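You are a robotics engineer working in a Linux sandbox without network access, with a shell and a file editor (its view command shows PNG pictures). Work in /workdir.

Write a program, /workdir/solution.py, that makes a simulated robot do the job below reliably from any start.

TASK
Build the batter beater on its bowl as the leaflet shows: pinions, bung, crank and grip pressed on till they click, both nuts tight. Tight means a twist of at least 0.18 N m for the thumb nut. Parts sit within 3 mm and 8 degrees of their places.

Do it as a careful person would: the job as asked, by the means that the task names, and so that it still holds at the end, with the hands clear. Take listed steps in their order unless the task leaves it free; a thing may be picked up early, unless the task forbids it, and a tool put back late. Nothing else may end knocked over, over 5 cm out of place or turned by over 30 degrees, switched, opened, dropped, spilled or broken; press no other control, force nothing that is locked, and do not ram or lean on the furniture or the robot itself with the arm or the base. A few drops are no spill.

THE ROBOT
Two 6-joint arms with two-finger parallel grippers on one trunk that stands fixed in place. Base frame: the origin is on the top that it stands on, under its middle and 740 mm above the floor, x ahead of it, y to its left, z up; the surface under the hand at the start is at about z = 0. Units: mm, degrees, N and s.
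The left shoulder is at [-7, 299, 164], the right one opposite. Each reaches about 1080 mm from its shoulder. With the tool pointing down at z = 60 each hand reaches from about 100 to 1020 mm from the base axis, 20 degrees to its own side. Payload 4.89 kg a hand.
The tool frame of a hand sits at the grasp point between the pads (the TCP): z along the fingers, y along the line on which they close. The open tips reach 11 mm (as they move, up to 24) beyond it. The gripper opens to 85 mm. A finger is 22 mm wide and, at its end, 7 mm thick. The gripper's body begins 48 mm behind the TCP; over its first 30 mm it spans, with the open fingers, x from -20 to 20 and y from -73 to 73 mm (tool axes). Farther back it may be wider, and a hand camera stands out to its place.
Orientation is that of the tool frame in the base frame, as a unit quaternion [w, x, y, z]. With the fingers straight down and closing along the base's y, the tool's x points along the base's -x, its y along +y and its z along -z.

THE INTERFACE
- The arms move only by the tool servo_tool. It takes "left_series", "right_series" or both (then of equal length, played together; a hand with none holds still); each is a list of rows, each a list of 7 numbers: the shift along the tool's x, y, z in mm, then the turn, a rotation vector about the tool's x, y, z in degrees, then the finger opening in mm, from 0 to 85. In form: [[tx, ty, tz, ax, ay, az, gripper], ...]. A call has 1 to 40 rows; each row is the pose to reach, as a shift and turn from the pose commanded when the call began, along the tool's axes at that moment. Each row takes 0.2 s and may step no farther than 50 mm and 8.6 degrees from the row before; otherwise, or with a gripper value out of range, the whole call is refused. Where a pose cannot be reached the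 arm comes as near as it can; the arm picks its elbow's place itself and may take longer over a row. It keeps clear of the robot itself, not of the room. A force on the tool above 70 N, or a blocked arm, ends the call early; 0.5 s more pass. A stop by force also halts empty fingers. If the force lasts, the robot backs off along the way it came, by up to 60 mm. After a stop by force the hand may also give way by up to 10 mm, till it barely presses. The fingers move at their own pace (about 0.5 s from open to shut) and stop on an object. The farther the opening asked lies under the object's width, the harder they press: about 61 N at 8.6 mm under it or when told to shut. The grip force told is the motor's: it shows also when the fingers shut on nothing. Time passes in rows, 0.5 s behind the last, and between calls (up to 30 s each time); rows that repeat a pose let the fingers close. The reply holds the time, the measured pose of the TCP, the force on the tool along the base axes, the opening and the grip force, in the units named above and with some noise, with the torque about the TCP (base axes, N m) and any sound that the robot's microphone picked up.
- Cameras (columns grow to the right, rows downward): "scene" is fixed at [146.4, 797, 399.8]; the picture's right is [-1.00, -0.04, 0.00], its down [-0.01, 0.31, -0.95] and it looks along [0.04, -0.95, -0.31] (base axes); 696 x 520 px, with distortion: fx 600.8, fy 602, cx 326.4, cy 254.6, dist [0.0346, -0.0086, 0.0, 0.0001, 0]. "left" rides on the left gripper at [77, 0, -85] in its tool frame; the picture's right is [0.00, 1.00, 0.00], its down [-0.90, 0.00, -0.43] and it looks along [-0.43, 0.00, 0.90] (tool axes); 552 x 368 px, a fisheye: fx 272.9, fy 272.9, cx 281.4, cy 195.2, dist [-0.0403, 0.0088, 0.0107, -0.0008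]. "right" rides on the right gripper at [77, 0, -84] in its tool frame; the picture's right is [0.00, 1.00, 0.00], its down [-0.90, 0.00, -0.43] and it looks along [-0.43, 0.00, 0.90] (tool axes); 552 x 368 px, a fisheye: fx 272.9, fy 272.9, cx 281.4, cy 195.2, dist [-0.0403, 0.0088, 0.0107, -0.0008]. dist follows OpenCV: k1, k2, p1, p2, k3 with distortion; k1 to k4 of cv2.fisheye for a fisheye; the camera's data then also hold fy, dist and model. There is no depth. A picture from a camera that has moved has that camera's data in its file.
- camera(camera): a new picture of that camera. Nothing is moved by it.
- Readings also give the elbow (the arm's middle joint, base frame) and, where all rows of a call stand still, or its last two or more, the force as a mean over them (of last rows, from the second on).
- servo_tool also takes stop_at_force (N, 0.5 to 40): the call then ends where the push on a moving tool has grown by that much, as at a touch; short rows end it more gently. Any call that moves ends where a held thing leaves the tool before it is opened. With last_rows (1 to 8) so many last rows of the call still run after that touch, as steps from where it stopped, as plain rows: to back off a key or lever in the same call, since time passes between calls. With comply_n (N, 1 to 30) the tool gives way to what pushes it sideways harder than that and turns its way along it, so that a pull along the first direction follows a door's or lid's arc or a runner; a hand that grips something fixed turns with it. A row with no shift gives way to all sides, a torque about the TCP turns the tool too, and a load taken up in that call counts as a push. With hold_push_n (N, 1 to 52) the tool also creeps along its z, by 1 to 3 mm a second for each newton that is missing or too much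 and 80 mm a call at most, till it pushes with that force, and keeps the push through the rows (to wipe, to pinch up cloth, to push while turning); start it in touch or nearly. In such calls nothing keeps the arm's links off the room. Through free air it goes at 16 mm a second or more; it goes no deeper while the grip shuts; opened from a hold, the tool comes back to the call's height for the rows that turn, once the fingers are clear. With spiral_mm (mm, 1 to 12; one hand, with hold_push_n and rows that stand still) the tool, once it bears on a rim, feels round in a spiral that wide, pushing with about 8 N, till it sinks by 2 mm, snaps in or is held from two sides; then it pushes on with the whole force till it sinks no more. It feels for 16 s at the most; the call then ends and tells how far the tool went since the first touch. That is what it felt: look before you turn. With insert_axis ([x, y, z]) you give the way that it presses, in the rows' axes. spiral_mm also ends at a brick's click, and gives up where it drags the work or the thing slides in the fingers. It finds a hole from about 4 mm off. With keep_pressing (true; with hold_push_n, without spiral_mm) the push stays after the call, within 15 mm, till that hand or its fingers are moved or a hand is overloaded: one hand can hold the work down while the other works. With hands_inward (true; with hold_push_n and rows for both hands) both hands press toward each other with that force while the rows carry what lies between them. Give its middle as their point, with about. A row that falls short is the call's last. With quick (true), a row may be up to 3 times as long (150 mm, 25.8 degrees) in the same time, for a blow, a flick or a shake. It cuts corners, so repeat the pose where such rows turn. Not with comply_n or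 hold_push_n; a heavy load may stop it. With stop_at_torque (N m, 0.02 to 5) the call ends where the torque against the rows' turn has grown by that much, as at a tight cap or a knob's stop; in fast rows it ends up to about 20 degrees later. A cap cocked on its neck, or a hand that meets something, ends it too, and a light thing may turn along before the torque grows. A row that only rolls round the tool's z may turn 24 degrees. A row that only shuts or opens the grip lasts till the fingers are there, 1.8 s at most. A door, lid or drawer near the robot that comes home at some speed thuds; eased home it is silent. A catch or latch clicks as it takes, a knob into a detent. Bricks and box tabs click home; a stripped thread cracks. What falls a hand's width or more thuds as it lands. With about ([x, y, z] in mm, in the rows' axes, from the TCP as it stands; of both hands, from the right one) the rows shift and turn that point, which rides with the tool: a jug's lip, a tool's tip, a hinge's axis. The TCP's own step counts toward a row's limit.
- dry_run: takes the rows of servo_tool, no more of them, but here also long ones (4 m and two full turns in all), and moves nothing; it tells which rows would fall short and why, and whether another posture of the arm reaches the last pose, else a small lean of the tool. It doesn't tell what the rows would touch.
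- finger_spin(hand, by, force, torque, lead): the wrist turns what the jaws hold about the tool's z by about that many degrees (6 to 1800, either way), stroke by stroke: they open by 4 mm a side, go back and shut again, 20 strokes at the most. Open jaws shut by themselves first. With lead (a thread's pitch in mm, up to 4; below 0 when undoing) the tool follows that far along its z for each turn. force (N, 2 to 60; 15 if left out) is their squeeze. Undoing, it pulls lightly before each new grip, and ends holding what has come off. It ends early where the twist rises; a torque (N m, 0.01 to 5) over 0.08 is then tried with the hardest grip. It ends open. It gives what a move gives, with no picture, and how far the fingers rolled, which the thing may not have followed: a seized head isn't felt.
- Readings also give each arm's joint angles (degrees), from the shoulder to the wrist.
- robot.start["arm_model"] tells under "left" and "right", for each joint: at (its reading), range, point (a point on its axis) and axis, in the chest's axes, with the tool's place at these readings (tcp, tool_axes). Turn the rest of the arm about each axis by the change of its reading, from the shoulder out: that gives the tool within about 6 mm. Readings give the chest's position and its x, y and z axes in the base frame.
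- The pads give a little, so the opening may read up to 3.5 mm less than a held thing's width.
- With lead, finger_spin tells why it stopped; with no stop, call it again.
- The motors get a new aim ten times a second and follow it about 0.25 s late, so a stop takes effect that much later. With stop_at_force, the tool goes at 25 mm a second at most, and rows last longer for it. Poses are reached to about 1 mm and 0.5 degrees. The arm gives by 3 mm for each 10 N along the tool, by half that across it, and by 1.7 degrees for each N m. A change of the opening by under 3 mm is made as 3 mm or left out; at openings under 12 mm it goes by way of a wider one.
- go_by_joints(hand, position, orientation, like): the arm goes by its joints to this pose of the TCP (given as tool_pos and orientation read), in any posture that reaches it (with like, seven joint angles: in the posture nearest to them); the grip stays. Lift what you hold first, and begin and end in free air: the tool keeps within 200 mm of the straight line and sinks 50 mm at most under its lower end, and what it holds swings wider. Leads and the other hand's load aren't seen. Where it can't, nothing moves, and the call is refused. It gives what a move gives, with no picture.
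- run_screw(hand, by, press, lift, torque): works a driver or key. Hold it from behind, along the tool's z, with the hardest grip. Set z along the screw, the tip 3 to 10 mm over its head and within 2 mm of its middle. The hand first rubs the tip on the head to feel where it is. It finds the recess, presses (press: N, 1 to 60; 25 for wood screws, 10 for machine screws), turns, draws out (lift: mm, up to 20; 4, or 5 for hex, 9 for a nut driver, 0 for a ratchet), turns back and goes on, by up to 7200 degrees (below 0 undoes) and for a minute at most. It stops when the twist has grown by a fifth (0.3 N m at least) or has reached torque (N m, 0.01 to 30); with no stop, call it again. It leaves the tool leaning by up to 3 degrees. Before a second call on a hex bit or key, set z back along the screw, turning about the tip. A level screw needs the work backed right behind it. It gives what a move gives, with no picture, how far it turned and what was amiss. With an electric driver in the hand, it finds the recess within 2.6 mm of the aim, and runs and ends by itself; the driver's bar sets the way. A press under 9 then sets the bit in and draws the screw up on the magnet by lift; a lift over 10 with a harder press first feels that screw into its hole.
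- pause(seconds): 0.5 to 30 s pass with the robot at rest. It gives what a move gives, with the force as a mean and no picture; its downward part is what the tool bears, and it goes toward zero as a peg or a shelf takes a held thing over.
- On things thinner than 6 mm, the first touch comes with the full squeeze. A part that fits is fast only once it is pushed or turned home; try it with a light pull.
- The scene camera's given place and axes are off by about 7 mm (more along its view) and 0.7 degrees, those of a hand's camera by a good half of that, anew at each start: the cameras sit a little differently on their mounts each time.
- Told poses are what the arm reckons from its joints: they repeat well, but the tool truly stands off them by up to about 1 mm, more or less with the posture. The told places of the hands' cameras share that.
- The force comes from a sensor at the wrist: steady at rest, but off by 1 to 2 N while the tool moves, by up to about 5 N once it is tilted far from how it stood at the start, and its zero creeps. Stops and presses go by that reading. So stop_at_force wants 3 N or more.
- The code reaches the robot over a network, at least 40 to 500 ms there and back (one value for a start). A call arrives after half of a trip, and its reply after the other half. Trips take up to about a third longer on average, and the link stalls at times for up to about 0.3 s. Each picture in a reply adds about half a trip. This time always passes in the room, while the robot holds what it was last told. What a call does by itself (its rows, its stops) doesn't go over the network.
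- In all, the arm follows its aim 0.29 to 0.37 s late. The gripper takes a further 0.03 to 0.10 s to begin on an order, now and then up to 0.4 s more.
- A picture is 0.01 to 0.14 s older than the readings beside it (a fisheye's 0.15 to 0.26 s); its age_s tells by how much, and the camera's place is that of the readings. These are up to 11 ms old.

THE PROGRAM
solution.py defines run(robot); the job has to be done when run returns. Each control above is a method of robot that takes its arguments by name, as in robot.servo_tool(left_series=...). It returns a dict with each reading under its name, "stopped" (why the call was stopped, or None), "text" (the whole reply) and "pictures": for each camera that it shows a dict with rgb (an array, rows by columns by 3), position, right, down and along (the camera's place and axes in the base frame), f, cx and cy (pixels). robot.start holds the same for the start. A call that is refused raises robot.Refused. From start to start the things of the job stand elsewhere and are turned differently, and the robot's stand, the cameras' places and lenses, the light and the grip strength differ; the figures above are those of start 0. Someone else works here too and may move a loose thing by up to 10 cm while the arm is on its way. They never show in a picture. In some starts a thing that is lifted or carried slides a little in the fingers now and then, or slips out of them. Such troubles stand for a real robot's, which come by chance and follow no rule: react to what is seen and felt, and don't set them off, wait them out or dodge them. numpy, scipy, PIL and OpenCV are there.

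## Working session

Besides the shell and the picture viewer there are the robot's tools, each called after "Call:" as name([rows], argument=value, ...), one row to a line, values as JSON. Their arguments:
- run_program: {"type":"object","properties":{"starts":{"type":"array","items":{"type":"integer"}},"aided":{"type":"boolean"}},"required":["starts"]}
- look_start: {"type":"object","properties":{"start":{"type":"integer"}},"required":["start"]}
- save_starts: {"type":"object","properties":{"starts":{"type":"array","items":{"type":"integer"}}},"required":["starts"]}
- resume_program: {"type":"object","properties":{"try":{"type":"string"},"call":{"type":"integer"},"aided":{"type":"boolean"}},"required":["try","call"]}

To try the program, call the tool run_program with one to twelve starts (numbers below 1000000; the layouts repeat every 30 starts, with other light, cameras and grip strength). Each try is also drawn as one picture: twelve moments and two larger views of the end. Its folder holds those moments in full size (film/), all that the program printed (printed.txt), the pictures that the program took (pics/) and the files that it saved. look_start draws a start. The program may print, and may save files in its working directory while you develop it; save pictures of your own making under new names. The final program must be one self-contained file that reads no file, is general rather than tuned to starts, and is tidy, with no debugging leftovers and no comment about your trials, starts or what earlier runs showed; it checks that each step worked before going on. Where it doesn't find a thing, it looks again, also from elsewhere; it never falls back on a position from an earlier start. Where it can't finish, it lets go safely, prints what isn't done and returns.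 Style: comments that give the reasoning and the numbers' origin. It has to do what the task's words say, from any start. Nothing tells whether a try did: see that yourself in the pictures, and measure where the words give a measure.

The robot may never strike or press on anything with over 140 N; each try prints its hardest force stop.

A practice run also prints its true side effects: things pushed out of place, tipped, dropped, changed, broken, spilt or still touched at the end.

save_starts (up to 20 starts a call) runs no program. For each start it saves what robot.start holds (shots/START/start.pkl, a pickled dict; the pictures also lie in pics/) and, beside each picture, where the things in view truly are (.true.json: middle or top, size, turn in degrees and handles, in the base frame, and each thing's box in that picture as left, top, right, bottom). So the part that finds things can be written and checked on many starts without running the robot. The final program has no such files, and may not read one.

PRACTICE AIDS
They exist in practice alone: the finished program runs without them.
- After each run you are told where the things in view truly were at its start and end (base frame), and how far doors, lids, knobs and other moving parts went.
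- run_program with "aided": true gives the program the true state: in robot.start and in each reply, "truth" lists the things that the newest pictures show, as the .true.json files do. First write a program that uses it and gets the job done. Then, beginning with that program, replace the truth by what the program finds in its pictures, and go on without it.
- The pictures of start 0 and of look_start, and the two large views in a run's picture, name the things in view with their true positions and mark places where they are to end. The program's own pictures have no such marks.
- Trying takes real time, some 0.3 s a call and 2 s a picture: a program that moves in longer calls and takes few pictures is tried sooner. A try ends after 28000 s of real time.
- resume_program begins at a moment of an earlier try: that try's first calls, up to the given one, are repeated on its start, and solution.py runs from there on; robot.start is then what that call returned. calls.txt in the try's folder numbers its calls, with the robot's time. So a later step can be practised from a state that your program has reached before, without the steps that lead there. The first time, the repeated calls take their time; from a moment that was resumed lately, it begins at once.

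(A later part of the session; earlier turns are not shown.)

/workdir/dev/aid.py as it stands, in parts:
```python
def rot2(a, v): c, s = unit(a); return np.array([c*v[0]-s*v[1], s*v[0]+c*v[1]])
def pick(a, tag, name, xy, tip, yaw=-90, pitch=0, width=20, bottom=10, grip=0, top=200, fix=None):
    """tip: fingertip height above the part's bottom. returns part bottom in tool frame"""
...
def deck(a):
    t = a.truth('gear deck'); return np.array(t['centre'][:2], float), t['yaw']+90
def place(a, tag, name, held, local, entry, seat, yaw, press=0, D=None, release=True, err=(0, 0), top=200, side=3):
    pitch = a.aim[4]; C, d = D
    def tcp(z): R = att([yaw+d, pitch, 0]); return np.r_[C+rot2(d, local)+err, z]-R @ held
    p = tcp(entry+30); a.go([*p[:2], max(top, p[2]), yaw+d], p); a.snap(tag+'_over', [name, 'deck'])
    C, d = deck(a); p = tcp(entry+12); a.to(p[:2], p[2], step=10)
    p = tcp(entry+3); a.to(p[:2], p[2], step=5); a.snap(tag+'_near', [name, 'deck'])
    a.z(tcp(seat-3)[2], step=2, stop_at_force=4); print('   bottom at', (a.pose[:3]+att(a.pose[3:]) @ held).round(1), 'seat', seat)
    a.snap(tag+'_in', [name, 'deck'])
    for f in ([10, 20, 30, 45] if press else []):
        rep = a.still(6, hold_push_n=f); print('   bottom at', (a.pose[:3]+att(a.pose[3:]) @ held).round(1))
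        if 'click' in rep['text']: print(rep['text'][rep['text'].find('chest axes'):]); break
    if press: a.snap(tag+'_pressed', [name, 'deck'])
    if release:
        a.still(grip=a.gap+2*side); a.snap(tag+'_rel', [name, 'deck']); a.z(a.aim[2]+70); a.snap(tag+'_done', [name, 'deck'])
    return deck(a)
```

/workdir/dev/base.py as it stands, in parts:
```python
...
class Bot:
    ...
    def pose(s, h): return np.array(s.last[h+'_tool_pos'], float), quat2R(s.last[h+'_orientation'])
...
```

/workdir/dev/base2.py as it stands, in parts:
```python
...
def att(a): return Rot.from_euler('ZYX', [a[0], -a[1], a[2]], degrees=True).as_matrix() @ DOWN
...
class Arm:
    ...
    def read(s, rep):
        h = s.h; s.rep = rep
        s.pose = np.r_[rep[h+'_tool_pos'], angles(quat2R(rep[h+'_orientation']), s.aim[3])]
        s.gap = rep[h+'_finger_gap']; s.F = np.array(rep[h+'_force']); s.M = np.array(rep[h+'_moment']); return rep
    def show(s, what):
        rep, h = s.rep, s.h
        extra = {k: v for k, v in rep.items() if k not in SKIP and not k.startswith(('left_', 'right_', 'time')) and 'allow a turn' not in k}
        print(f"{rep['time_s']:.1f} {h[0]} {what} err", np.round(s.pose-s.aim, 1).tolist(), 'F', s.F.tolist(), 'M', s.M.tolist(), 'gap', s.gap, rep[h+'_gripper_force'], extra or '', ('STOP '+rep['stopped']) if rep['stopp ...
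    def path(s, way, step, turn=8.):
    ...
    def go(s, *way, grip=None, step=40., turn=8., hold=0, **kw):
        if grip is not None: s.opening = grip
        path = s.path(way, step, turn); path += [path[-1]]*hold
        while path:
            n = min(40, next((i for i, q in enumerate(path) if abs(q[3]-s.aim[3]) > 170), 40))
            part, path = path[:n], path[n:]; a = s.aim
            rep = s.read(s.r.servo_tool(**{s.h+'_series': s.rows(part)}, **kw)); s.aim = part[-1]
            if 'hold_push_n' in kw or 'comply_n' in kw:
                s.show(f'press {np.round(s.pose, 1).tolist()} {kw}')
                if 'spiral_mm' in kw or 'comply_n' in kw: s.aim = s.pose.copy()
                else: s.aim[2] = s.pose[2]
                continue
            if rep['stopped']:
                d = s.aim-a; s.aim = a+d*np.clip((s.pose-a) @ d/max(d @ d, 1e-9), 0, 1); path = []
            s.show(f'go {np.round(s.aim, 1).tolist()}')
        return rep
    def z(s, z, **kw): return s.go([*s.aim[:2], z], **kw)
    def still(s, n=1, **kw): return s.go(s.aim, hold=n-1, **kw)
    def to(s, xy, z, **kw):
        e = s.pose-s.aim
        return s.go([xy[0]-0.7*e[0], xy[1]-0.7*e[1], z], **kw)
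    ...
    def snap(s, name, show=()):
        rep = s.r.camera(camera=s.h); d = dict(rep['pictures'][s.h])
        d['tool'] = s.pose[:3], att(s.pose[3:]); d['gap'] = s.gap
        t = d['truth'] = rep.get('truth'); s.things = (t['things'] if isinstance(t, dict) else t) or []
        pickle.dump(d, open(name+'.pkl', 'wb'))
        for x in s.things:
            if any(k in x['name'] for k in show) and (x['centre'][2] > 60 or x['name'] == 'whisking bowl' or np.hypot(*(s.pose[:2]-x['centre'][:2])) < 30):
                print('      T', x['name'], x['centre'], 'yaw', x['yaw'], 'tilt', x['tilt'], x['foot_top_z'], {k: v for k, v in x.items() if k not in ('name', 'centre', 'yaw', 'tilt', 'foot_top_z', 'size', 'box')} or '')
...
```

```bash
cd /workdir && grep -v "T gear deck" runs/013_start0/printed.txt | cut -c1-215 | head -150 | sed -e 's/the force on the tool changed.*//' 
```

```text
198.0 l go [185.0, -298.0, 118.0, -90.0, 0.0, 0.0] err [0.1, 0.0, -0.4, -0.2, -0.2, -0.1] F [-0.2, -0.4, 0.5] M [0.06, -0.02, -0.03] gap 40.0 0.1  
      T filler bung [185.0, -298.0, 19.0] yaw -90.0 tilt 0 [10.0, 27.0] 
199.9 l go [184.9, -298.0, 73.0, -90.0, 0.0, 0.0] err [0.4, 0.0, 0.0, -0.2, -0.2, -0.1] F [-0.3, -0.4, 0.2] M [0.04, -0.04, 0.01] gap 40.0 0.1  
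201.4 l go [184.7, -298.0, 43.0, -90.0, 0.0, 0.0] err [0.3, -0.1, 0.2, -0.2, -0.2, -0.1] F [-0.2, -0.4, 0.4] M [0.04, -0.02, -0.01] gap 40.0 0.1  
202.8 l go [184.7, -298.0, 43.0, -90.0, 0.0, 0.0] err [0.3, -0.1, 0.4, -0.2, -0.1, -0.1] F [-0.3, -0.3, 1.0] M [0.01, -0.02, -0.01] gap 22.8 60.4  
      T filler bung [185.0, -298.0, 19.0] yaw -90.0 tilt 0 [10.0, 27.0] 
204.7 l go [184.7, -298.0, 63.0, -90.0, 0.0, 0.0] err [0.3, 0.1, -0.2, -0.2, -0.2, -0.1] F [-0.8, -0.4, -0.1] M [0.06, -0.13, -0.02] gap 22.8 61.0  
206.4 l go [184.7, -298.0, 200.0, -90.0, 0.0, 0.0] err [0.2, -0.3, 0.0, -0.2, -0.2, -0.1] F [-0.4, -0.7, -0.4] M [0.08, -0.07, -0.02] gap 22.8 60.4  
209.7 l go [116.9, -48.1, 156.9, -88.0, 0.0, 0.0] err [0.9, -0.0, 0.3, -0.4, -0.3, -0.2] F [-0.7, -0.5, 0.4] M [0.06, -0.1, 0.0] gap 22.8 60.5  
211.5 l go [116.2, -47.6, 138.9, -88.0, 0.0, 0.0] err [0.4, -0.5, 0.9, -0.4, -0.3, -0.2] F [-0.6, -0.4, 0.5] M [0.01, -0.1, -0.01] gap 23.6 60.5  
212.9 l go [116.6, -47.2, 129.9, -88.0, 0.0, 0.0] err [1.1, -0.7, 0.5, -0.4, -0.3, -0.2] F [-0.6, -0.4, 0.5] M [0.06, -0.1, 0.01] gap 24.0 60.7  
215.2 l go [116.6, -47.2, 124.7, -88.0, 0.0, 0.0] err [1.1, -0.9, 0.0, -0.4, -0.3, -0.2] F [-0.7, -0.5, 0.6] M [0.07, -0.07, 0.02] gap 24.0 60.9 {'stopped in row 5 (left hand)': "
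   bottom at [117.6 -47.8  91.3] seat 86.5
217.8 l press [117.3, -47.9, 121.5, -88.4, -0.3, -0.2] {'hold_push_n': 10} err [0.7, -0.7, -3.2, -0.4, -0.3, -0.2] F [-1.6, 0.9, 8.3] M [0.1, -0.08, 0.0] gap 24.0 60.1  
   bottom at [117.2 -47.6  88.1]
220.0 l press [117.3, -48.0, 121.3, -88.4, -0.1, -0.2] {'hold_push_n': 20} err [0.7, -0.8, -0.2, -0.4, -0.1, -0.2] F [-2.8, 1.8, 20.6] M [0.15, -0.01, -0.01] gap 24.0 61.4  
   bottom at [117.2 -47.9  87.9]
222.1 l press [117.4, -48.2, 121.2, -88.4, -0.1, -0.2] {'hold_push_n': 30} err [0.8, -1.0, -0.1, -0.4, -0.1, -0.2] F [-3.8, 4.3, 31.0] M [0.23, 0.03, -0.01] gap 24.0 60.3  
   bottom at [117.3 -48.1  87.8]
224.3 l press [117.5, -48.8, 119.0, -88.4, -0.0, -0.2] {'hold_push_n': 45} err [0.9, -1.6, -2.2, -0.4, -0.0, -0.2] F [-5.5, 8.0, 42.8] M [0.25, 0.02, 0.0] gap 24.0 61.2 {'heard': 'snap'} 
   bottom at [117.4 -48.7  85.6]
227.0 l go [116.6, -47.2, 119.0, -88.0, 0.0, 0.0] err [1.0, -1.8, -0.1, -0.2, 0.1, -0.2] F [-0.4, -0.5, 0.9] M [0.05, -0.07, 0.0] gap 29.9 0.1  
228.8 l go [116.6, -47.2, 189.0, -88.0, 0.0, 0.0] err [1.0, -0.4, -17.2, -0.2, 0.1, -0.2] F [-0.8, -0.6, 0.1] M [0.08, -0.13, -0.04] gap 29.9 0.1  
232.5 l go [121.0, -296.0, 111.0, -90.0, 0.0, 0.0] err [0.0, 0.5, -18.0, 0.0, -0.1, 0.1] F [-0.7, -0.6, 0.6] M [0.06, -0.11, -0.01] gap 38.1 0.0  
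      T gear washer [121.0, -296.0, 15.0] yaw -90.0 tilt 0 [10.0, 19.0] 
234.4 l go [121.0, -296.4, 66.0, -90.0, 0.0, 0.0] err [0.3, 0.2, -17.5, 0.0, -0.1, 0.2] F [-0.6, -0.6, 0.6] M [0.08, -0.1, -0.01] gap 38.1 0.0  
236.1 l go [120.8, -296.2, 36.0, -90.0, 0.0, 0.0] err [0.4, -0.2, -3.8, 0.0, -0.0, 0.2] F [-2.0, 9.8, 31.3] M [0.26, 0.09, -0.02] gap 38.8 5.6  
237.8 l go [120.8, -296.2, 36.0, -90.0, 0.0, 0.0] err [0.0, -2.1, -2.1, 0.0, 0.2, 0.0] F [-2.8, 3.2, 32.7] M [0.23, -0.04, 0.0] gap 20.7 60.4  
      T gear washer [121.0, -298.0, 14.0] yaw -90.0 tilt 0 [10.0, 19.0] 
239.7 l go [120.8, -296.2, 56.0, -90.0, 0.0, 0.0] err [0.1, -0.0, -18.1, 0.0, -0.2, 0.0] F [-0.6, -1.0, 0.1] M [0.13, -0.08, -0.02] gap 20.7 60.9  
241.4 l go [120.8, -296.2, 200.0, -90.0, 0.0, 0.0] err [0.0, -0.1, -17.7, 0.0, -0.2, 0.0] F [-0.4, -0.6, 0.2] M [0.1, -0.07, -0.02] gap 20.7 61.3  
      T gear washer [121.0, -295.0, 163.0] yaw -90.0 tilt 0 [159.0, 168.0] 
244.7 l go [154.7, -15.9, 168.4, -123.0, 0.0, 0.0] err [1.2, -0.5, -17.2, -0.3, -0.1, -0.4] F [-0.4, -0.3, 0.7] M [0.04, -0.06, 0.0] gap 20.7 60.9  
      T gear washer [156.0, -16.0, 131.0] yaw -123.0 tilt 0 [127.0, 136.0] 
246.7 l go [153.9, -15.6, 150.4, -123.0, 0.0, 0.0] err [1.3, -0.0, -12.6, -0.2, -0.2, -0.1] F [0.4, 3.4, 11.2] M [0.2, -0.15, 0.01] gap 20.7 60.3  
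248.0 l go [153.9, -15.9, 141.4, -123.0, 0.0, 0.0] err [0.9, 0.1, -9.2, -0.1, 0.1, -0.1] F [-3.7, 4.9, 22.4] M [0.17, -0.02, 0.06] gap 20.7 60.4  
      T gear washer [155.0, -15.0, 115.0] yaw -123.0 tilt 18 [107.0, 123.0] 
249.9 l go [153.9, -15.9, 131.8, -123.0, 0.0, 0.0] err [1.0, -0.1, 0.0, -0.1, 0.3, -0.0] F [-0.5, -1.2, 1.4] M [0.05, -0.07, 0.02] gap 20.7 60.5 {'stopped in row 3 (left hand)': "
   bottom at [156.1 -14.2 107.9] seat 93.5
      T gear washer [156.0, -15.0, 115.0] yaw -122.0 tilt 18 [108.0, 123.0] 
251.8 l go [153.9, -15.9, 131.8, -123.0, 0.0, 0.0] err [1.0, -0.1, 0.1, -0.2, 0.1, -0.1] F [-0.6, -0.7, 0.7] M [0.1, -0.09, 0.0] gap 26.9 0.0  
      T gear washer [156.0, -15.0, 115.0] yaw -122.0 tilt 18 [108.0, 123.0] 
253.6 l go [153.9, -15.9, 201.8, -123.0, 0.0, 0.0] err [1.0, 0.0, -0.2, -0.2, 0.3, -0.0] F [-0.4, -0.5, 0.4] M [0.07, -0.06, -0.02] gap 26.9 0.1  
      T gear washer [156.0, -15.0, 115.0] yaw -122.0 tilt 18 [108.0, 123.0] 
256.9 l go [188.0, -168.0, 129.0, -90.0, 0.0, 0.0] err [0.6, -0.2, 0.0, -0.3, -0.0, 0.0] F [-0.5, -0.5, 0.8] M [0.04, -0.08, 0.0] gap 26.9 0.1  
      T drive gear [189.0, -169.0, 38.0] yaw -90.0 tilt 0 [10.0, 66.0] 
258.8 l go [187.6, -167.9, 84.0, -90.0, 0.0, 0.0] err [-0.2, -0.3, -0.5, -0.3, -0.0, 0.0] F [-0.7, -0.3, 0.9] M [0.02, -0.09, -0.01] gap 26.9 0.0  
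260.3 l go [188.1, -167.8, 54.0, -90.0, 0.0, 0.0] err [0.2, 0.5, -0.1, -0.3, -0.0, 0.0] F [-0.6, -0.4, 0.5] M [0.05, -0.11, 0.0] gap 26.9 0.0  
261.7 l go [188.1, -167.8, 54.0, -90.0, 0.0, 0.0] err [0.5, -0.6, 0.0, -0.3, -0.0, 0.0] F [-0.7, -0.4, 0.6] M [0.06, -0.13, 0.0] gap 12.1 60.3  
      T drive gear [189.0, -169.0, 38.0] yaw -90.0 tilt 0 [10.0, 66.0] 
263.6 l go [188.1, -167.8, 74.0, -90.0, 0.0, 0.0] err [0.2, -0.8, 0.0, -0.3, -0.0, 0.0] F [-0.8, -0.7, -0.5] M [0.08, -0.11, -0.02] gap 12.1 60.7  
265.3 l go [188.1, -167.8, 220.0, -90.0, 0.0, 0.0] err [0.1, -0.2, 0.1, -0.3, -0.0, 0.0] F [-0.5, -0.6, -0.2] M [0.08, -0.05, -0.02] gap 12.1 60.4  
      T drive gear [188.0, -169.0, 204.0] yaw -90.0 tilt 0 [176.0, 232.0] 
267.8 l go [156.0, -14.4, 188.5, -88.0, 0.0, 0.0] err [0.3, 0.3, 0.0, -0.2, -0.1, 0.1] F [-1.0, -0.3, 0.4] M [0.05, -0.16, -0.01] gap 12.1 60.6  
      T drive gear [156.0, -15.0, 173.0] yaw -88.0 tilt 0 [145.0, 201.0] 
269.6 l go [155.8, -14.6, 170.5, -88.0, 0.0, 0.0] err [0.6, -0.5, -0.1, -0.3, 0.1, -0.1] F [-0.7, -0.8, 0.4] M [0.11, -0.11, -0.01] gap 12.1 60.8  
271.0 l go [155.6, -14.1, 161.5, -88.0, 0.0, 0.0] err [0.8, -0.1, 0.2, -0.3, -0.0, 0.0] F [-0.7, -0.6, 0.4] M [0.09, -0.1, -0.01] gap 12.1 60.8  
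      T drive gear [157.0, -15.0, 146.0] yaw -88.0 tilt 0 [118.0, 174.0] 
273.3 l go [155.6, -14.1, 156.8, -88.0, 0.0, 0.0] err [0.6, 0.4, 0.0, -0.3, 0.1, -0.1] F [-0.4, -0.6, 0.1] M [0.09, -0.05, -0.01] gap 12.1 60.6 {'stopped in row 5 (left hand)': "
   bottom at [156.1 -13.4 112.8] seat 102.5
      T drive gear [156.0, -15.0, 141.0] yaw -88.0 tilt 0 [113.0, 169.0] 
275.1 l go [155.6, -14.1, 156.8, -88.0, 0.0, 0.0] err [0.6, -0.5, 0.1, -0.3, 0.1, -0.1] F [-0.6, -0.7, 0.6] M [0.1, -0.09, -0.01] gap 18.4 0.1  
      T drive gear [156.0, -15.0, 130.0] yaw -88.0 tilt 0 [102.0, 158.0] 
276.9 l go [155.6, -14.1, 226.8, -88.0, 0.0, 0.0] err [0.6, -0.7, 0.3, -0.2, 0.1, 0.1] F [-0.3, -0.6, 0.2] M [0.1, -0.04, -0.02] gap 18.4 0.1  
      T drive gear [156.0, -15.0, 130.0] yaw -88.0 tilt 0 [102.0, 158.0] 
280.5 l go [63.0, -230.0, 111.0, -90.0, 0.0, 0.0] err [0.4, 0.4, -0.5, 0.2, -0.0, -0.3] F [-0.5, -0.6, 0.8] M [0.07, -0.08, -0.01] gap 45.2 0.1  
      T small pinion [64.0, -231.0, 15.0] yaw -90.0 tilt 0 [10.0, 20.0] 
282.4 l go [62.7, -230.3, 66.0, -90.0, 0.0, 0.0] err [-0.5, 0.2, 0.2, 0.2, -0.0, -0.2] F [-0.5, -0.5, 0.9] M [0.06, -0.09, 0.0] gap 45.2 0.1  
283.9 l go [63.4, -230.1, 36.0, -90.0, 0.0, 0.0] err [0.2, -0.3, -0.3, 0.2, -0.0, -0.2] F [-0.6, -0.7, 0.9] M [0.08, -0.08, 0.01] gap 45.2 0.0  
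285.9 l go [63.4, -230.1, 36.0, -90.0, 0.0, 0.0] err [0.1, -0.3, -0.2, 0.0, -0.0, -0.2] F [-0.4, -0.6, 1.2] M [0.07, -0.05, -0.01] gap 28.4 60.4  
      T small pinion [63.0, -231.0, 15.0] yaw -90.0 tilt 0 [10.0, 20.0] 
287.7 l go [63.4, -230.1, 56.0, -90.0, 0.0, 0.0] err [0.3, 0.0, -0.6, 0.0, -0.0, -0.2] F [-0.7, -0.4, -0.1] M [0.03, -0.11, -0.03] gap 28.4 61.4  
289.7 l go [63.4, -230.1, 220.0, -90.0, 0.0, 0.0] err [0.0, -0.1, -0.2, 0.0, -0.0, -0.2] F [-0.5, -0.5, 0.3] M [0.06, -0.09, -0.02] gap 28.4 61.3  
      T small pinion [63.0, -231.0, 199.0] yaw -90.0 tilt 0 [194.0, 204.0] 
292.8 l go [157.2, -49.4, 168.3, -88.0, 0.0, 0.0] err [0.8, -0.3, -0.2, -0.1, -0.2, -0.2] F [-0.5, -0.3, 0.5] M [0.05, -0.07, -0.01] gap 28.4 60.6  
      T small pinion [158.0, -51.0, 148.0] yaw -88.0 tilt 0 [143.0, 153.0] 
294.6 l go [156.6, -49.2, 150.3, -88.0, 0.0, 0.0] err [0.6, -0.8, 0.2, -0.1, -0.2, -0.2] F [-0.7, -0.4, 0.6] M [0.04, -0.08, -0.01] gap 28.4 60.9  
295.9 l go [156.8, -48.8, 141.3, -88.0, 0.0, 0.0] err [0.4, -0.0, 0.4, -0.1, -0.2, -0.2] F [-0.8, -0.7, 1.0] M [0.1, -0.1, -0.03] gap 28.4 60.7  
      T small pinion [157.0, -50.0, 121.0] yaw -88.0 tilt 0 [116.0, 126.0] 
299.2 l go [156.8, -48.8, 129.2, -88.0, 0.0, 0.0] err [0.8, -0.4, 0.0, -0.1, -0.2, -0.2] F [-0.6, 0.1, 1.7] M [0.08, -0.09, -0.02] gap 28.4 60.8 {'stopped in row 9 (left hand)': "
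   bottom at [157.5 -48.7 103.4] seat 102
      T small pinion [157.0, -50.0, 109.0] yaw -88.0 tilt 0 [104.0, 114.0] 
301.8 l press [157.8, -49.5, 128.9, -88.1, -0.2, -0.2] {'hold_push_n': 10} err [1.0, -0.7, -0.3, -0.1, -0.2, -0.2] F [-1.3, 1.9, 11.2] M [0.16, -0.03, -0.03] gap 28.4 61.3  
   bottom at [157.7 -49.  103.1]
304.1 l press [157.9, -49.5, 128.7, -88.1, -0.2, -0.2] {'hold_push_n': 20} err [1.1, -0.7, -0.2, -0.1, -0.2, -0.2] F [-2.2, 4.2, 19.0] M [0.19, 0.0, -0.02] gap 28.4 60.6  
   bottom at [157.8 -49.  102.9]
306.2 l press [157.9, -49.8, 127.6, -88.1, -0.1, -0.1] {'hold_push_n': 30} err [1.1, -1.0, -1.1, -0.1, -0.1, -0.1] F [-1.2, 7.1, 31.1] M [0.29, 0.02, -0.02] gap 28.4 60.8 {'heard': 'snap'} 
   bottom at [157.8 -49.4 101.8]
308.4 l press [157.8, -50.8, 120.0, -88.1, 0.3, -0.0] {'hold_push_n': 45} err [1.0, -2.0, -7.6, -0.1, 0.3, -0.0] F [-2.3, 2.9, 36.4] M [0.12, 0.0, -0.01] gap 28.4 60.4  
   bottom at [157.8 -50.5  94.2]
      T small pinion [158.0, -51.0, 107.0] yaw -88.0 tilt 1 [102.0, 112.0] 
311.1 l go [156.8, -48.8, 120.0, -88.0, 0.0, 0.0] err [1.0, -1.8, -0.6, -0.1, 0.1, -0.1] F [-0.4, -0.5, 0.4] M [0.08, -0.07, -0.01] gap 34.9 0.0  
      T small pinion [157.0, -50.0, 107.0] yaw -88.0 tilt 0 [102.0, 112.0] 
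312.9 l go [156.8, -48.8, 190.0, -88.0, 0.0, 0.0] err [0.5, -0.0, -14.2, -0.1, -0.2, 0.0] F [-0.4, -0.4, 0.0] M [0.05, -0.07, -0.02] gap 34.9 0.0  
      T small pinion [157.0, -50.0, 107.0] yaw -88.0 tilt 0 [102.0, 112.0] 
315.9 l go [63.0, -164.0, 111.0, -90.0, 0.0, 0.0] err [0.0, -0.5, -14.2, -0.2, -0.2, -0.2] F [-0.7, -0.7, 0.7] M [0.09, -0.08, 0.01] gap 44.9 0.0  
      T small pinion [64.0, -165.0, 15.0] yaw -90.0 tilt 0 [10.0, 20.0] 
      T small pinion [157.0, -50.0, 107.0] yaw -88.0 tilt 0 [102.0, 112.0] 
317.8 l go [63.0, -163.6, 66.0, -90.0, 0.0, 0.0] err [0.1, -0.0, -14.3, -0.2, -0.2, -0.2] F [-0.3, -0.6, 1.1] M [0.08, -0.04, -0.01] gap 44.9 0.0  
319.3 l go [62.9, -164.0, 36.0, -90.0, 0.0, 0.0] err [0.5, 0.3, -4.8, -0.2, 0.0, -0.2] F [-0.7, 6.9, 24.9] M [0.25, -0.02, -0.02] gap 45.6 4.7  
321.1 l go [62.9, -164.0, 36.0, -90.0, 0.0, 0.0] err [0.4, -1.4, -2.8, -0.1, -0.0, 0.2] F [0.9, 2.2, 29.5] M [0.23, 0.08, -0.02] gap 28.4 58.8  
      T small pinion [64.0, -166.0, 15.0] yaw -90.0 tilt 0 [10.0, 20.0] 
      T small pinion [157.0, -50.0, 107.0] yaw -88.0 tilt 0 [102.0, 112.0] 
322.9 l go [62.9, -164.0, 56.0, -90.0, 0.0, 0.0] err [0.2, 0.1, -14.6, 0.0, -0.3, 0.2] F [-0.2, -0.5, 0.2] M [0.08, -0.02, -0.03] gap 28.4 58.9  
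324.9 l go [62.9, -164.0, 220.0, -90.0, 0.0, 0.0] err [-0.2, 0.1, -13.8, 0.0, -0.3, 0.2] F [-0.2, -0.7, 0.4] M [0.08, -0.02, -0.02] gap 28.4 59.1  
      T small pinion [63.0, -165.0, 187.0] yaw -90.0 tilt 0 [182.0, 192.0] 
      T small pinion [157.0, -50.0, 107.0] yaw -88.0 tilt 0 [102.0, 112.0] 
327.9 l go [153.9, 16.6, 165.7, -88.0, 0.0, 0.0] err [0.8, -0.3, -14.3, -0.3, -0.2, -0.2] F [-0.5, -0.6, 1.1] M [0.08, -0.08, -0.01] gap 28.4 58.7  
      T small pinion [155.0, 15.0, 133.0] yaw -88.0 tilt 0 [128.0, 138.0] 
      T small pinion [157.0, -50.0, 107.0] yaw -88.0 tilt 0 [102.0, 112.0] 
329.7 l go [153.3, 16.8, 147.7, -88.0, 0.0, 0.0] err [0.7, -0.9, -11.8, -0.3, -0.1, -0.1] F [-0.7, -0.6, 7.5] M [0.14, -0.11, 0.0] gap 28.4 59.1  
331.0 l go [153.4, 17.2, 138.7, -88.0, 0.0, 0.0] err [1.1, -2.1, -3.2, -0.3, 0.2, -0.0] F [-0.6, 1.0, 29.4] M [0.16, -0.04, 0.0] gap 28.4 59.0  
      T small pinion [155.0, 14.0, 117.0] yaw -88.0 tilt 1 [112.0, 122.0] 
      T small pinion [157.0, -50.0, 107.0] yaw -88.0 tilt 1 [102.0, 112.0] 
333.0 l go [153.4, 17.2, 135.5, -88.0, 0.0, 0.0] err [1.3, -1.3, 0.0, -0.2, -0.1, -0.2] F [-0.3, -1.0, 2.8] M [0.08, -0.06, -0.02] gap 28.4 58.9 {'stopped in row 3 (left hand)': "
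   bottom at [154.6  17.3 112.3] seat 102
      T small pinion [155.0, 15.0, 117.0] yaw -88.0 tilt 3 [111.0, 123.0] 
      T small pinion [157.0, -50.0, 107.0] yaw -88.0 tilt 1 [102.0, 113.0] 
335.7 l press [154.6, 16.4, 135.4, -88.2, -0.0, -0.2] {'hold_push_n': 10} err [1.2, -0.8, -0.1, -0.2, -0.0, -0.2] F [-0.3, -1.3, 8.4] M [0.07, -0.05, -0.02] gap 28.4 59.1  
   bottom at [154.5  17.8 112.2]
337.9 l press [154.6, 16.0, 135.3, -88.3, 0.0, 0.2] {'hold_push_n': 20} err [1.2, -1.2, -0.1, -0.3, 0.0, 0.2] F [0.3, 0.4, 21.3] M [0.19, -0.08, 0.01] gap 28.4 58.6  
   bottom at [154.6  17.4 112.1]
340.0 l press [154.7, 15.9, 135.2, -88.3, 0.1, 0.1] {'hold_push_n': 30} err [1.3, -1.3, -0.1, -0.3, 0.1, 0.1] F [-0.8, 2.4, 29.4] M [0.23, -0.07, -0.01] gap 28.4 59.0  
   bottom at [154.7  17.3 112. ]
342.2 l press [154.8, 15.1, 126.4, -88.3, 0.3, 0.2] {'hold_push_n': 45} err [1.4, -2.1, -8.8, -0.3, 0.3, 0.2] F [-2.3, 1.6, 34.8] M [0.11, -0.08, -0.02] gap 28.4 57.5  
   bottom at [154.8  16.4 103.2]
      T small pinion [155.0, 15.0, 117.0] yaw -88.0 tilt 8 [110.0, 124.0] 
      T small pinion [157.0, -50.0, 107.0] yaw -88.0 tilt 1 [102.0, 112.0] 
344.8 l go [153.4, 17.2, 126.4, -88.0, 0.0, 0.0] err [1.5, -1.7, -0.7, -0.3, 0.3, 0.2] F [-0.3, -0.7, 0.7] M [0.1, -0.05, -0.01] gap 34.9 0.1  
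      T small pinion [155.0, 16.0, 117.0] yaw -89.0 tilt 2 [112.0, 123.0] 
      T small pinion [157.0, -50.0, 107.0] yaw -88.0 tilt 0 [102.0, 112.0] 
346.7 l go [153.4, 17.2, 196.4, -88.0, 0.0, 0.0] err [0.4, -0.7, -13.5, -0.3, -0.2, 0.2] F [-0.2, -0.9, 0.1] M [0.13, -0.01, -0.02] gap 34.9 0.1  
      T small pinion [155.0, 16.0, 117.0] yaw -89.0 tilt 2 [112.0, 123.0] 
      T small pinion [157.0, -50.0, 107.0] yaw -88.0 tilt 0 [102.0, 112.0] 
```

```bash
cd /workdir && grep -n " 22[0-9]\.[0-9] s" runs/013_start0/calls.txt; python3 - <<'E'
import re
t=open('dev/base2.py').read()
t=t.replace("""                else: s.aim[2] = s.pose[2]
                continue
""","""                else: s.aim[2] = s.pose[2]-0.39*max(0, s.F[2])
                continue
""")
t=t.replace("""            s.show(f'go {np.round(s.aim, 1).tolist()}')
""","""            s.show(f'go {np.round(s.aim, 1).tolist()}')
            if not rep['stopped'] and np.linalg.norm(s.F) < 4 and np.abs(s.pose-s.aim)[:3].max() > 1.8 and abs(s.aim[2]-a[2]) > 5: s.aim[:3] = s.pose[:3]; print('   resync')
""")
t=t.replace("""        print(f"{rep['time_s']:.1f}""","""        extra = {k[:14]: (v[:60] if isinstance(v, str) and 'changed by as much' in v else v) for k, v in extra.items()}
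        print(f"{rep['time_s']:.1f}""")
open('dev/base2.py','w').write(t)
t=open('dev/aid.py').read()
a=t.index("    for f in ([10, 20, 30, 45]"); b=t.index("    if release:")
t=t[:a]+t[b:]
t=t.replace("a.snap(tag+'_rel', [name, 'deck']); a.z(a.aim[2]+70); a.snap(tag+'_done', [name, 'deck'])","a.z(a.aim[2]+70); a.snap(tag+'_done', [name, 'deck'])")
t+='''
def tippress(a, tag, name, local, topz, opening, D, yaw=-90):
    C, d = D; xy = C+rot2(d, local)
    a.go([*xy, topz+24+40, yaw+d, 0, 0], grip=opening); a.to(xy, topz+24+8, step=10)
    a.z(topz+24-3, step=2, stop_at_force=4)
    for f in (15, 25, 35, 45, 52):
        rep = a.still(5, hold_push_n=f)
        if 'heard' in rep: break
    a.z(a.pose[2]+6, step=10); a.z(a.pose[2]+60); a.snap(tag+'_pressed', [name, 'deck'])
    return deck(a)
'''
open('dev/aid.py','w').write(t)
E
cat > dev/a3.py <<'E'
def run(robot):
    l = Arm(robot, 'left', -90); D = np.array([156., -14.5]), 2; l.aim[3:] = -88, 0, 0
    h = pick(l, 'washer', 'washer', (121, -296), 1.5, width=22); D = place(l, 'washer', 'washer', h, (0, 0), 114.5, 93.5, -125, D=D)
    h = pick(l, 'gear', 'drive', (188, -168), 20, width=12, top=220); D = place(l, 'gear', 'drive', h, (0, 0), 114.5, 102.5, -90, D=D, top=220)
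    for i, (xy, y) in enumerate((((63, -230), -34), ((63, -164), 34))):
        h = pick(l, f'pin{i}', 'pinion', xy, 2, width=29, top=220); D = place(l, f'pin{i}', 'pinion', h, (0, y), 112.5, 102, -90, D=D, top=220)
        D = tippress(l, f'pin{i}', 'pinion', (0, y*37/34), 113.5, 12, D)
    for i, (xy, x) in enumerate((((121, -230), -46), ((121, -164), 46))):
        h = pick(l, f'post{i}', 'post', xy, 10, width=16, top=220); D = place(l, f'post{i}', 'post', h, (x, 0), 138.5, 93.5, -180, D=D, top=220)
E
cat dev/base2.py dev/aid.py dev/a3.py > solution.py
```

```text
161:161 220.0 s servo_tool
162:162 222.1 s servo_tool
163:163 224.3 s servo_tool
164:164 224.7 s camera
165:165 227.0 s servo_tool
166:166 227.3 s camera
167:167 228.8 s servo_tool
168:168 229.2 s camera
```

Call:
resume_program(try="runs/013_start0", call=168, aided=true)

```text
start 0: the program ran to its end; ended at 410 s after 131 calls; force stops 0; side effects: none; picture: runs/014_start0/film.png
truly, at the start (base frame, mm): whisking bowl middle [153.0, -13.0, 44.0], turned -88.0 degrees; wire whisk head middle [192.0, 245.0, 64.0], turned -90.0 degrees; wire whisk head middle [192.0, 155.0, 64.0], turned -90.0 degrees; gear deck middle [52.0, 200.0, 39.0], turned -90.0 degrees; bridge post middle [121.0, -164.0, 24.0], turned -90.0 degrees; bridge post middle [121.0, -230.0, 24.0], turned -90.0 degrees; gear washer middle [121.0, -296.0, 15.0], turned -90.0 degrees; drive gear middle [188.0, -168.0, 38.0], turned -90.0 degrees; gear bridge middle [262.0, 200.0, 15.0], turned 0.0 degrees; small pinion middle [63.0, -164.0, 15.0], turned -90.0 degrees; thumb nut middle [5.0, -296.0, 17.0], turned -90.0 degrees; small pinion middle [63.0, -230.0, 15.0], turned -90.0 degrees; thumb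 nut middle [63.0, -296.0, 17.0], turned -90.0 degrees; beater crank middle [258.0, -204.0, 22.0], turned -90.0 degrees; crank grip middle [185.0, -238.0, 27.0], turned -90.0 degrees; filler bung middle [185.0, -298.0, 19.0], turned -90.0 degrees
truly, at the end (base frame, mm): whisking bowl middle [155.0, -14.0, 44.0], turned -88.0 degrees; wire whisk head middle [154.0, 20.0, 59.0], turned -87.0 degrees; wire whisk head middle [157.0, -48.0, 59.0], turned -88.0 degrees; gear deck middle [156.0, -15.0, 109.0], turned -87.0 degrees; beater bush middle [154.0, 19.0, 95.0], turned -87.0 degrees; bridge post middle [202.0, -13.0, 107.0], turned -177.0 degrees; beater bush middle [157.0, -48.0, 95.0], turned -89.0 degrees; bridge post middle [110.0, -16.0, 107.0], turned -175.0 degrees; drive gear middle [156.0, -15.0, 130.0], turned -88.0 degrees; gear bridge middle [262.0, 200.0, 15.0], turned 0.0 degrees; small pinion middle [154.0, 19.0, 107.0], turned -89.0 degrees; thumb nut middle [5.0, -296.0, 17.0], turned -90.0 degrees; small pinion middle [157.0, -48.0, 107.0], turned -88.0 degrees; thumb nut middle [63.0, -296.0, 17.0], turned -90.0 degrees; beater crank middle [258.0, -204.0, 22.0], turned -90.0 degrees; crank grip middle [185.0, -238.0, 27.0], turned -90.0 degrees
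15.1 60.8  
      T bridge post [121.0, -164.0, 24.0] yaw -90.0 tilt 0 [10.0, 37.0] 
      T bridge post [110.0, -16.0, 107.0] yaw -175.0 tilt 0 [93.0, 120.0] 
390.1 l go [121.7, -164.1, 64.0, -90.0, 0.0, 0.0] err [-1.2, 0.2, -0.4, -0.2, -0.1, -0.1] F [-0.1, -0.6, 0.3] M [0.09, -0.01, -0.02] gap 15.1 61.3  
391.8 l go [121.7, -164.1, 220.0, -90.0, 0.0, 0.0] err [-0.7, 0.2, 0.3, -0.2, -0.1, -0.1] F [-0.1, -0.8, 0.0] M [0.13, 0.0, 0.0] gap 15.1 60.6  
      T bridge post [121.0, -164.0, 200.0] yaw -90.0 tilt 0 [186.0, 214.0] 
      T bridge post [110.0, -16.0, 107.0] yaw -175.0 tilt 0 [93.0, 120.0] 
395.6 l go [201.8, -12.6, 202.4, -177.0, 0.0, 0.0] err [-0.0, 0.3, 0.6, 0.1, -0.0, -0.1] F [0.0, -0.6, 1.0] M [0.08, -0.02, -0.02] gap 15.1 60.7  
      T gear deck [156.0, -15.0, 109.0] yaw -87.0 tilt 0 [80.0, 138.0] 
      T bridge post [202.0, -12.0, 183.0] yaw -177.0 tilt 0 [169.0, 196.0] 
      T bridge post [110.0, -16.0, 107.0] yaw -175.0 tilt 0 [93.0, 120.0] 
397.5 l go [201.9, -12.8, 184.4, -177.0, 0.0, 0.0] err [0.1, -0.2, 0.3, 0.2, -0.0, -0.1] F [-0.2, -0.6, 0.8] M [0.07, -0.06, 0.0] gap 15.1 60.5  
398.8 l go [201.7, -12.5, 175.4, -177.0, 0.0, 0.0] err [-0.1, 0.4, -0.1, 0.1, 0.1, -0.2] F [0.0, -0.8, 0.5] M [0.11, -0.03, -0.01] gap 15.1 60.3  
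      T gear deck [156.0, -15.0, 109.0] yaw -87.0 tilt 0 [80.0, 138.0] 
      T bridge post [202.0, -12.0, 155.0] yaw -177.0 tilt 0 [141.0, 169.0] 
      T bridge post [110.0, -16.0, 107.0] yaw -175.0 tilt 0 [93.0, 120.0] 
405.6 l go [201.7, -12.5, 126.6, -177.0, 0.0, 0.0] err [0.1, -0.3, 0.0, 0.1, 0.1, -0.1] F [-0.2, -0.9, 1.0] M [0.13, -0.04, 0.0] gap 15.1 61.2 {'stopped in row': 'the force on the tool changed by as much as was asked; the c'} 
   bottom at [201.8 -12.7  92.7] seat 93.5
      T gear deck [156.0, -15.0, 109.0] yaw -87.0 tilt 0 [80.0, 138.0] 
      T bridge post [202.0, -13.0, 107.0] yaw -177.0 tilt 0 [93.0, 120.0] 
      T bridge post [110.0, -16.0, 107.0] yaw -175.0 tilt 0 [93.0, 120.0] 
407.5 l go [201.7, -12.5, 126.6, -177.0, 0.0, 0.0] err [0.1, -0.3, 0.0, -0.4, 0.1, -0.1] F [-0.4, -0.7, 1.0] M [0.09, -0.04, -0.01] gap 21.2 0.0  
408.9 l go [201.7, -12.5, 196.6, -177.0, 0.0, 0.0] err [0.2, -0.3, 0.4, -0.3, -0.0, -0.1] F [-0.2, -1.0, 0.2] M [0.15, -0.04, -0.01] gap 21.2 0.1  
      T gear deck [156.0, -15.0, 109.0] yaw -87.0 tilt 0 [80.0, 138.0] 
      T bridge post [202.0, -13.0, 107.0] yaw -177.0 tilt 0 [93.0, 120.0] 
      T bridge post [110.0, -16.0, 107.0] yaw -175.0 tilt 0 [93.0, 120.0]
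```

```bash
cd /workdir && grep -v "T gear deck" runs/014_start0/printed.txt | cut -c1-215 | sed -e 's/the force on the tool changed.*//' | awk '!/ go \[[^]]*\] err .* gap [0-9.]+ (0\.[0-9]|6[01]\.[0-9]) *$/' | head -90; tail -2 runs/014_start0/calls.txt
```

```text
      T gear washer [121.0, -296.0, 15.0] yaw -90.0 tilt 0 [10.0, 19.0] 
      T gear washer [121.0, -296.0, 15.0] yaw -90.0 tilt 0 [10.0, 19.0] 
      T gear washer [121.0, -297.0, 179.0] yaw -90.0 tilt 0 [175.0, 184.0] 
      T gear washer [156.0, -14.0, 148.0] yaw -123.0 tilt 0 [144.0, 153.0] 
      T gear washer [156.0, -14.0, 121.0] yaw -123.0 tilt 0 [117.0, 126.0] 
249.8 l go [156.3, -13.6, 137.4, -123.0, 0.0, 0.0] err [0.3, -0.5, 0.0, -0.1, -0.3, -0.2] F [-0.4, -0.7, 0.8] M [0.1, -0.05, -0.02] gap 20.7 61.2 {'stopped in row': '
   bottom at [156.3 -14.4 113. ] seat 93.5
      T gear washer [156.0, -14.0, 118.0] yaw -123.0 tilt 0 [113.0, 122.0] 
      T gear washer [156.0, -14.0, 98.0] yaw -123.0 tilt 0 [93.0, 102.0] 
      T drive gear [188.0, -168.0, 38.0] yaw -90.0 tilt 0 [10.0, 66.0] 
      T drive gear [188.0, -168.0, 38.0] yaw -90.0 tilt 0 [10.0, 66.0] 
      T drive gear [188.0, -168.0, 204.0] yaw -90.0 tilt 0 [176.0, 232.0] 
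      T drive gear [156.0, -14.0, 173.0] yaw -88.0 tilt 0 [145.0, 201.0] 
      T drive gear [156.0, -14.0, 146.0] yaw -88.0 tilt 0 [117.0, 174.0] 
273.9 l go [156.1, -13.8, 146.1, -88.0, 0.0, 0.0] err [-0.2, 0.2, 0.0, -0.3, -0.2, -0.1] F [-0.4, -0.4, 1.1] M [0.07, -0.1, -0.01] gap 12.1 61.1 {'stopped in row': '
   bottom at [155.8 -13.6 101.8] seat 102.5
      T drive gear [156.0, -14.0, 130.0] yaw -88.0 tilt 0 [102.0, 158.0] 
      T drive gear [156.0, -14.0, 130.0] yaw -88.0 tilt 0 [102.0, 158.0] 
      T small pinion [63.0, -230.0, 15.0] yaw -90.0 tilt 0 [10.0, 20.0] 
      T small pinion [63.0, -230.0, 15.0] yaw -90.0 tilt 0 [10.0, 20.0] 
      T small pinion [63.0, -229.0, 199.0] yaw -90.0 tilt 0 [194.0, 204.0] 
      T small pinion [157.0, -48.0, 147.0] yaw -88.0 tilt 0 [142.0, 153.0] 
      T small pinion [157.0, -48.0, 120.0] yaw -88.0 tilt 0 [115.0, 126.0] 
299.1 l go [157.3, -48.0, 129.2, -88.0, 0.0, 0.0] err [0.2, -0.6, 0.0, -0.2, -0.3, -0.2] F [-0.3, -0.4, 1.7] M [0.07, -0.03, -0.03] gap 28.4 60.6 {'stopped in row': '
   bottom at [157.4 -48.4 103.3] seat 102
      T small pinion [157.0, -48.0, 109.0] yaw -88.0 tilt 0 [103.0, 114.0] 
      T small pinion [157.0, -48.0, 109.0] yaw -88.0 tilt 1 [103.0, 114.0] 
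308.6 l go [157.2, -51.4, 137.5, -88.0, 0.0, 0.0] err [0.3, -0.0, 0.0, -0.2, -0.1, -0.1] F [-0.7, -0.6, 1.6] M [0.09, -0.09, -0.01] gap 12.1 0.0 {'stopped in row': '
310.5 l press [157.2, -52.5, 137.1, -88.2, -0.0, 0.0] {'hold_push_n': 15} err [-0.0, -1.1, -0.4, -0.2, -0.0, 0.0] F [-0.5, -0.4, 15.4] M [0.2, -0.06, 0.0] gap 12.1 0.0  
312.5 l press [157.6, -53.0, 136.7, -88.2, 0.1, 0.1] {'hold_push_n': 25} err [0.4, -1.6, 5.6, -0.2, 0.1, 0.1] F [-0.6, 0.6, 24.7] M [0.21, -0.08, -0.01] gap 12.4 0.2  
314.4 l press [157.7, -52.9, 135.9, -88.2, 0.0, 0.2] {'hold_push_n': 35} err [0.5, -1.5, 8.8, -0.2, 0.0, 0.2] F [-1.0, 3.4, 35.2] M [0.32, 0.01, -0.02] gap 12.4 1.4 {'heard': 'snap'} 
      T small pinion [157.0, -48.0, 107.0] yaw -88.0 tilt 0 [102.0, 112.0] 
      T small pinion [63.0, -164.0, 15.0] yaw -90.0 tilt 0 [10.0, 20.0] 
      T small pinion [157.0, -48.0, 107.0] yaw -88.0 tilt 0 [102.0, 112.0] 
      T small pinion [63.0, -164.0, 15.0] yaw -90.0 tilt 0 [10.0, 20.0] 
      T small pinion [157.0, -48.0, 107.0] yaw -88.0 tilt 0 [102.0, 112.0] 
      T small pinion [63.0, -164.0, 197.0] yaw -92.0 tilt 0 [192.0, 203.0] 
      T small pinion [157.0, -48.0, 107.0] yaw -88.0 tilt 0 [102.0, 112.0] 
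332.6 l go [154.2, 20.0, 168.4, -87.0, 0.0, 0.0] err [-0.0, -0.3, 0.7, -0.2, -0.2, 0.1] F [-0.1, -0.7, 0.9] M [0.13, 0.02, -0.01] gap 28.4 57.8  
      T small pinion [154.0, 20.0, 143.0] yaw -89.0 tilt 0 [138.0, 148.0] 
      T small pinion [157.0, -48.0, 107.0] yaw -88.0 tilt 0 [102.0, 112.0] 
334.4 l go [154.2, 20.1, 150.4, -87.0, 0.0, 0.0] err [-0.3, -0.2, 0.2, -0.2, -0.2, 0.1] F [-0.2, -0.6, 0.7] M [0.08, -0.04, -0.02] gap 28.4 57.3  
335.7 l go [154.5, 20.1, 141.4, -87.0, 0.0, 0.0] err [-0.6, -0.0, -0.1, -0.2, -0.2, 0.1] F [-0.1, -0.4, 0.7] M [0.05, -0.02, -0.02] gap 28.4 57.5  
      T small pinion [154.0, 20.0, 115.0] yaw -89.0 tilt 0 [110.0, 121.0] 
      T small pinion [157.0, -48.0, 107.0] yaw -88.0 tilt 0 [102.0, 112.0] 
338.4 l go [154.5, 20.1, 134.7, -87.0, 0.0, 0.0] err [-0.2, -0.8, 0.0, -0.2, -0.2, 0.1] F [-0.3, -0.7, 1.6] M [0.1, -0.02, 0.0] gap 28.4 57.8 {'stopped in row': '
   bottom at [154.3  19.4 108.8] seat 102
      T small pinion [154.0, 19.0, 109.0] yaw -89.0 tilt 0 [103.0, 114.0] 
      T small pinion [157.0, -48.0, 107.0] yaw -88.0 tilt 0 [102.0, 112.0] 
      T small pinion [154.0, 20.0, 109.0] yaw -89.0 tilt 0 [104.0, 114.0] 
      T small pinion [157.0, -48.0, 107.0] yaw -88.0 tilt 0 [102.0, 112.0] 
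347.8 l go [154.0, 22.9, 137.6, -87.0, 0.0, 0.0] err [0.4, -0.4, 0.0, -0.2, -0.2, 0.1] F [-0.3, -1.1, 1.1] M [0.16, -0.02, -0.01] gap 11.6 0.1 {'stopped in row': '
349.8 l press [154.3, 22.1, 137.1, -87.2, 0.1, 0.2] {'hold_push_n': 15} err [0.3, -0.8, -0.5, -0.2, 0.1, 0.2] F [-0.1, -0.7, 15.6] M [0.1, 0.03, -0.01] gap 11.6 0.2  
351.7 l press [154.9, 21.6, 135.9, -87.2, 0.1, 0.2] {'hold_push_n': 25} err [0.9, -1.3, 4.9, -0.2, 0.1, 0.2] F [-0.7, 2.0, 24.1] M [0.11, 0.09, -0.01] gap 12.1 0.3 {'heard': 'snap'} 
      T small pinion [154.0, 19.0, 107.0] yaw -89.0 tilt 0 [102.0, 112.0] 
      T small pinion [157.0, -48.0, 107.0] yaw -88.0 tilt 0 [102.0, 112.0] 
      T bridge post [121.0, -230.0, 24.0] yaw -90.0 tilt 0 [10.0, 37.0] 
      T bridge post [121.0, -230.0, 24.0] yaw -90.0 tilt 0 [10.0, 37.0] 
      T bridge post [121.0, -230.0, 200.0] yaw -90.0 tilt 0 [186.0, 213.0] 
      T bridge post [110.0, -17.0, 183.0] yaw -177.0 tilt 0 [169.0, 196.0] 
      T bridge post [110.0, -18.0, 155.0] yaw -177.0 tilt 0 [142.0, 169.0] 
375.7 l go [110.4, -17.8, 171.2, -177.0, 0.0, 0.0] err [-0.0, -0.4, 0.0, -0.0, 0.2, -0.0] F [0.1, -0.4, 0.9] M [0.13, 0.0, -0.01] gap 15.1 61.3 {'stopped in row': '
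   bottom at [110.1 -18.2 137.4] seat 93.5
      T bridge post [110.0, -18.0, 151.0] yaw -177.0 tilt 0 [137.0, 164.0] 
      T bridge post [110.0, -16.0, 107.0] yaw -175.0 tilt 0 [93.0, 120.0] 
      T bridge post [121.0, -164.0, 24.0] yaw -90.0 tilt 0 [10.0, 37.0] 
      T bridge post [110.0, -16.0, 107.0] yaw -175.0 tilt 0 [93.0, 120.0] 
      T bridge post [121.0, -164.0, 24.0] yaw -90.0 tilt 0 [10.0, 37.0] 
      T bridge post [110.0, -16.0, 107.0] yaw -175.0 tilt 0 [93.0, 120.0] 
      T bridge post [121.0, -164.0, 200.0] yaw -90.0 tilt 0 [186.0, 214.0] 
      T bridge post [110.0, -16.0, 107.0] yaw -175.0 tilt 0 [93.0, 120.0] 
      T bridge post [202.0, -12.0, 183.0] yaw -177.0 tilt 0 [169.0, 196.0] 
      T bridge post [110.0, -16.0, 107.0] yaw -175.0 tilt 0 [93.0, 120.0] 
      T bridge post [202.0, -12.0, 155.0] yaw -177.0 tilt 0 [141.0, 169.0] 
      T bridge post [110.0, -16.0, 107.0] yaw -175.0 tilt 0 [93.0, 120.0] 
405.6 l go [201.7, -12.5, 126.6, -177.0, 0.0, 0.0] err [0.1, -0.3, 0.0, 0.1, 0.1, -0.1] F [-0.2, -0.9, 1.0] M [0.13, -0.04, 0.0] gap 15.1 61.2 {'stopped in row': '
   bottom at [201.8 -12.7  92.7] seat 93.5
      T bridge post [202.0, -13.0, 107.0] yaw -177.0 tilt 0 [93.0, 120.0] 
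      T bridge post [110.0, -16.0, 107.0] yaw -175.0 tilt 0 [93.0, 120.0] 
      T bridge post [202.0, -13.0, 107.0] yaw -177.0 tilt 0 [93.0, 120.0] 
      T bridge post [110.0, -16.0, 107.0] yaw -175.0 tilt 0 [93.0, 120.0] 
298 408.9 s servo_tool
299 409.2 s camera
```

```bash
cd /workdir && python3 - <<'E'
t=open('dev/aid.py').read()
t=t.replace("""    a.snap(tag+'_in', [name, 'deck'])
""","""    a.snap(tag+'_in', [name, 'deck'])
    if (a.pose[:3]+att(a.pose[3:]) @ held)[2] > seat+2.5:
        rep = a.still(5, hold_push_n=10); print('   bottom at', (a.pose[:3]+att(a.pose[3:]) @ held).round(1))
    if (a.pose[:3]+att(a.pose[3:]) @ held)[2] > seat+2.5 and not press:
        rep = a.still(5, hold_push_n=10, spiral_mm=3); print('   bottom at', (a.pose[:3]+att(a.pose[3:]) @ held).round(1)); print(rep['text'][rep['text'].find('chest axes'):])
        a.snap(tag+'_in2', [name, 'deck'])
""")
open('dev/aid.py','w').write(t)
E
cat > dev/a3.py <<'E'
def run(robot):
    l = Arm(robot, 'left', -180); D = np.array([155.7, -14.6]), 2.6; l.aim[4:] = 0, 0
    h = pick(l, 'bridge', 'gear bridge', (262, 200), 1.5, width=26, top=220); D = place(l, 'bridge', 'gear bridge', h, (0, 0), 158, 120, -180, D=D, top=220)
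    h = pick(l, 'nut0', 'nut', (63, -296), 3, width=26, pitch=9, top=220); D = place(l, 'nut0', 'nut', h, (46, 0), 138, 129, -90, D=D, top=220, press=1, release=False)
    l.snap('nut0_a', ['nut'])
E
cat dev/base2.py dev/aid.py dev/a3.py > solution.py
```

```text
(no output)
```

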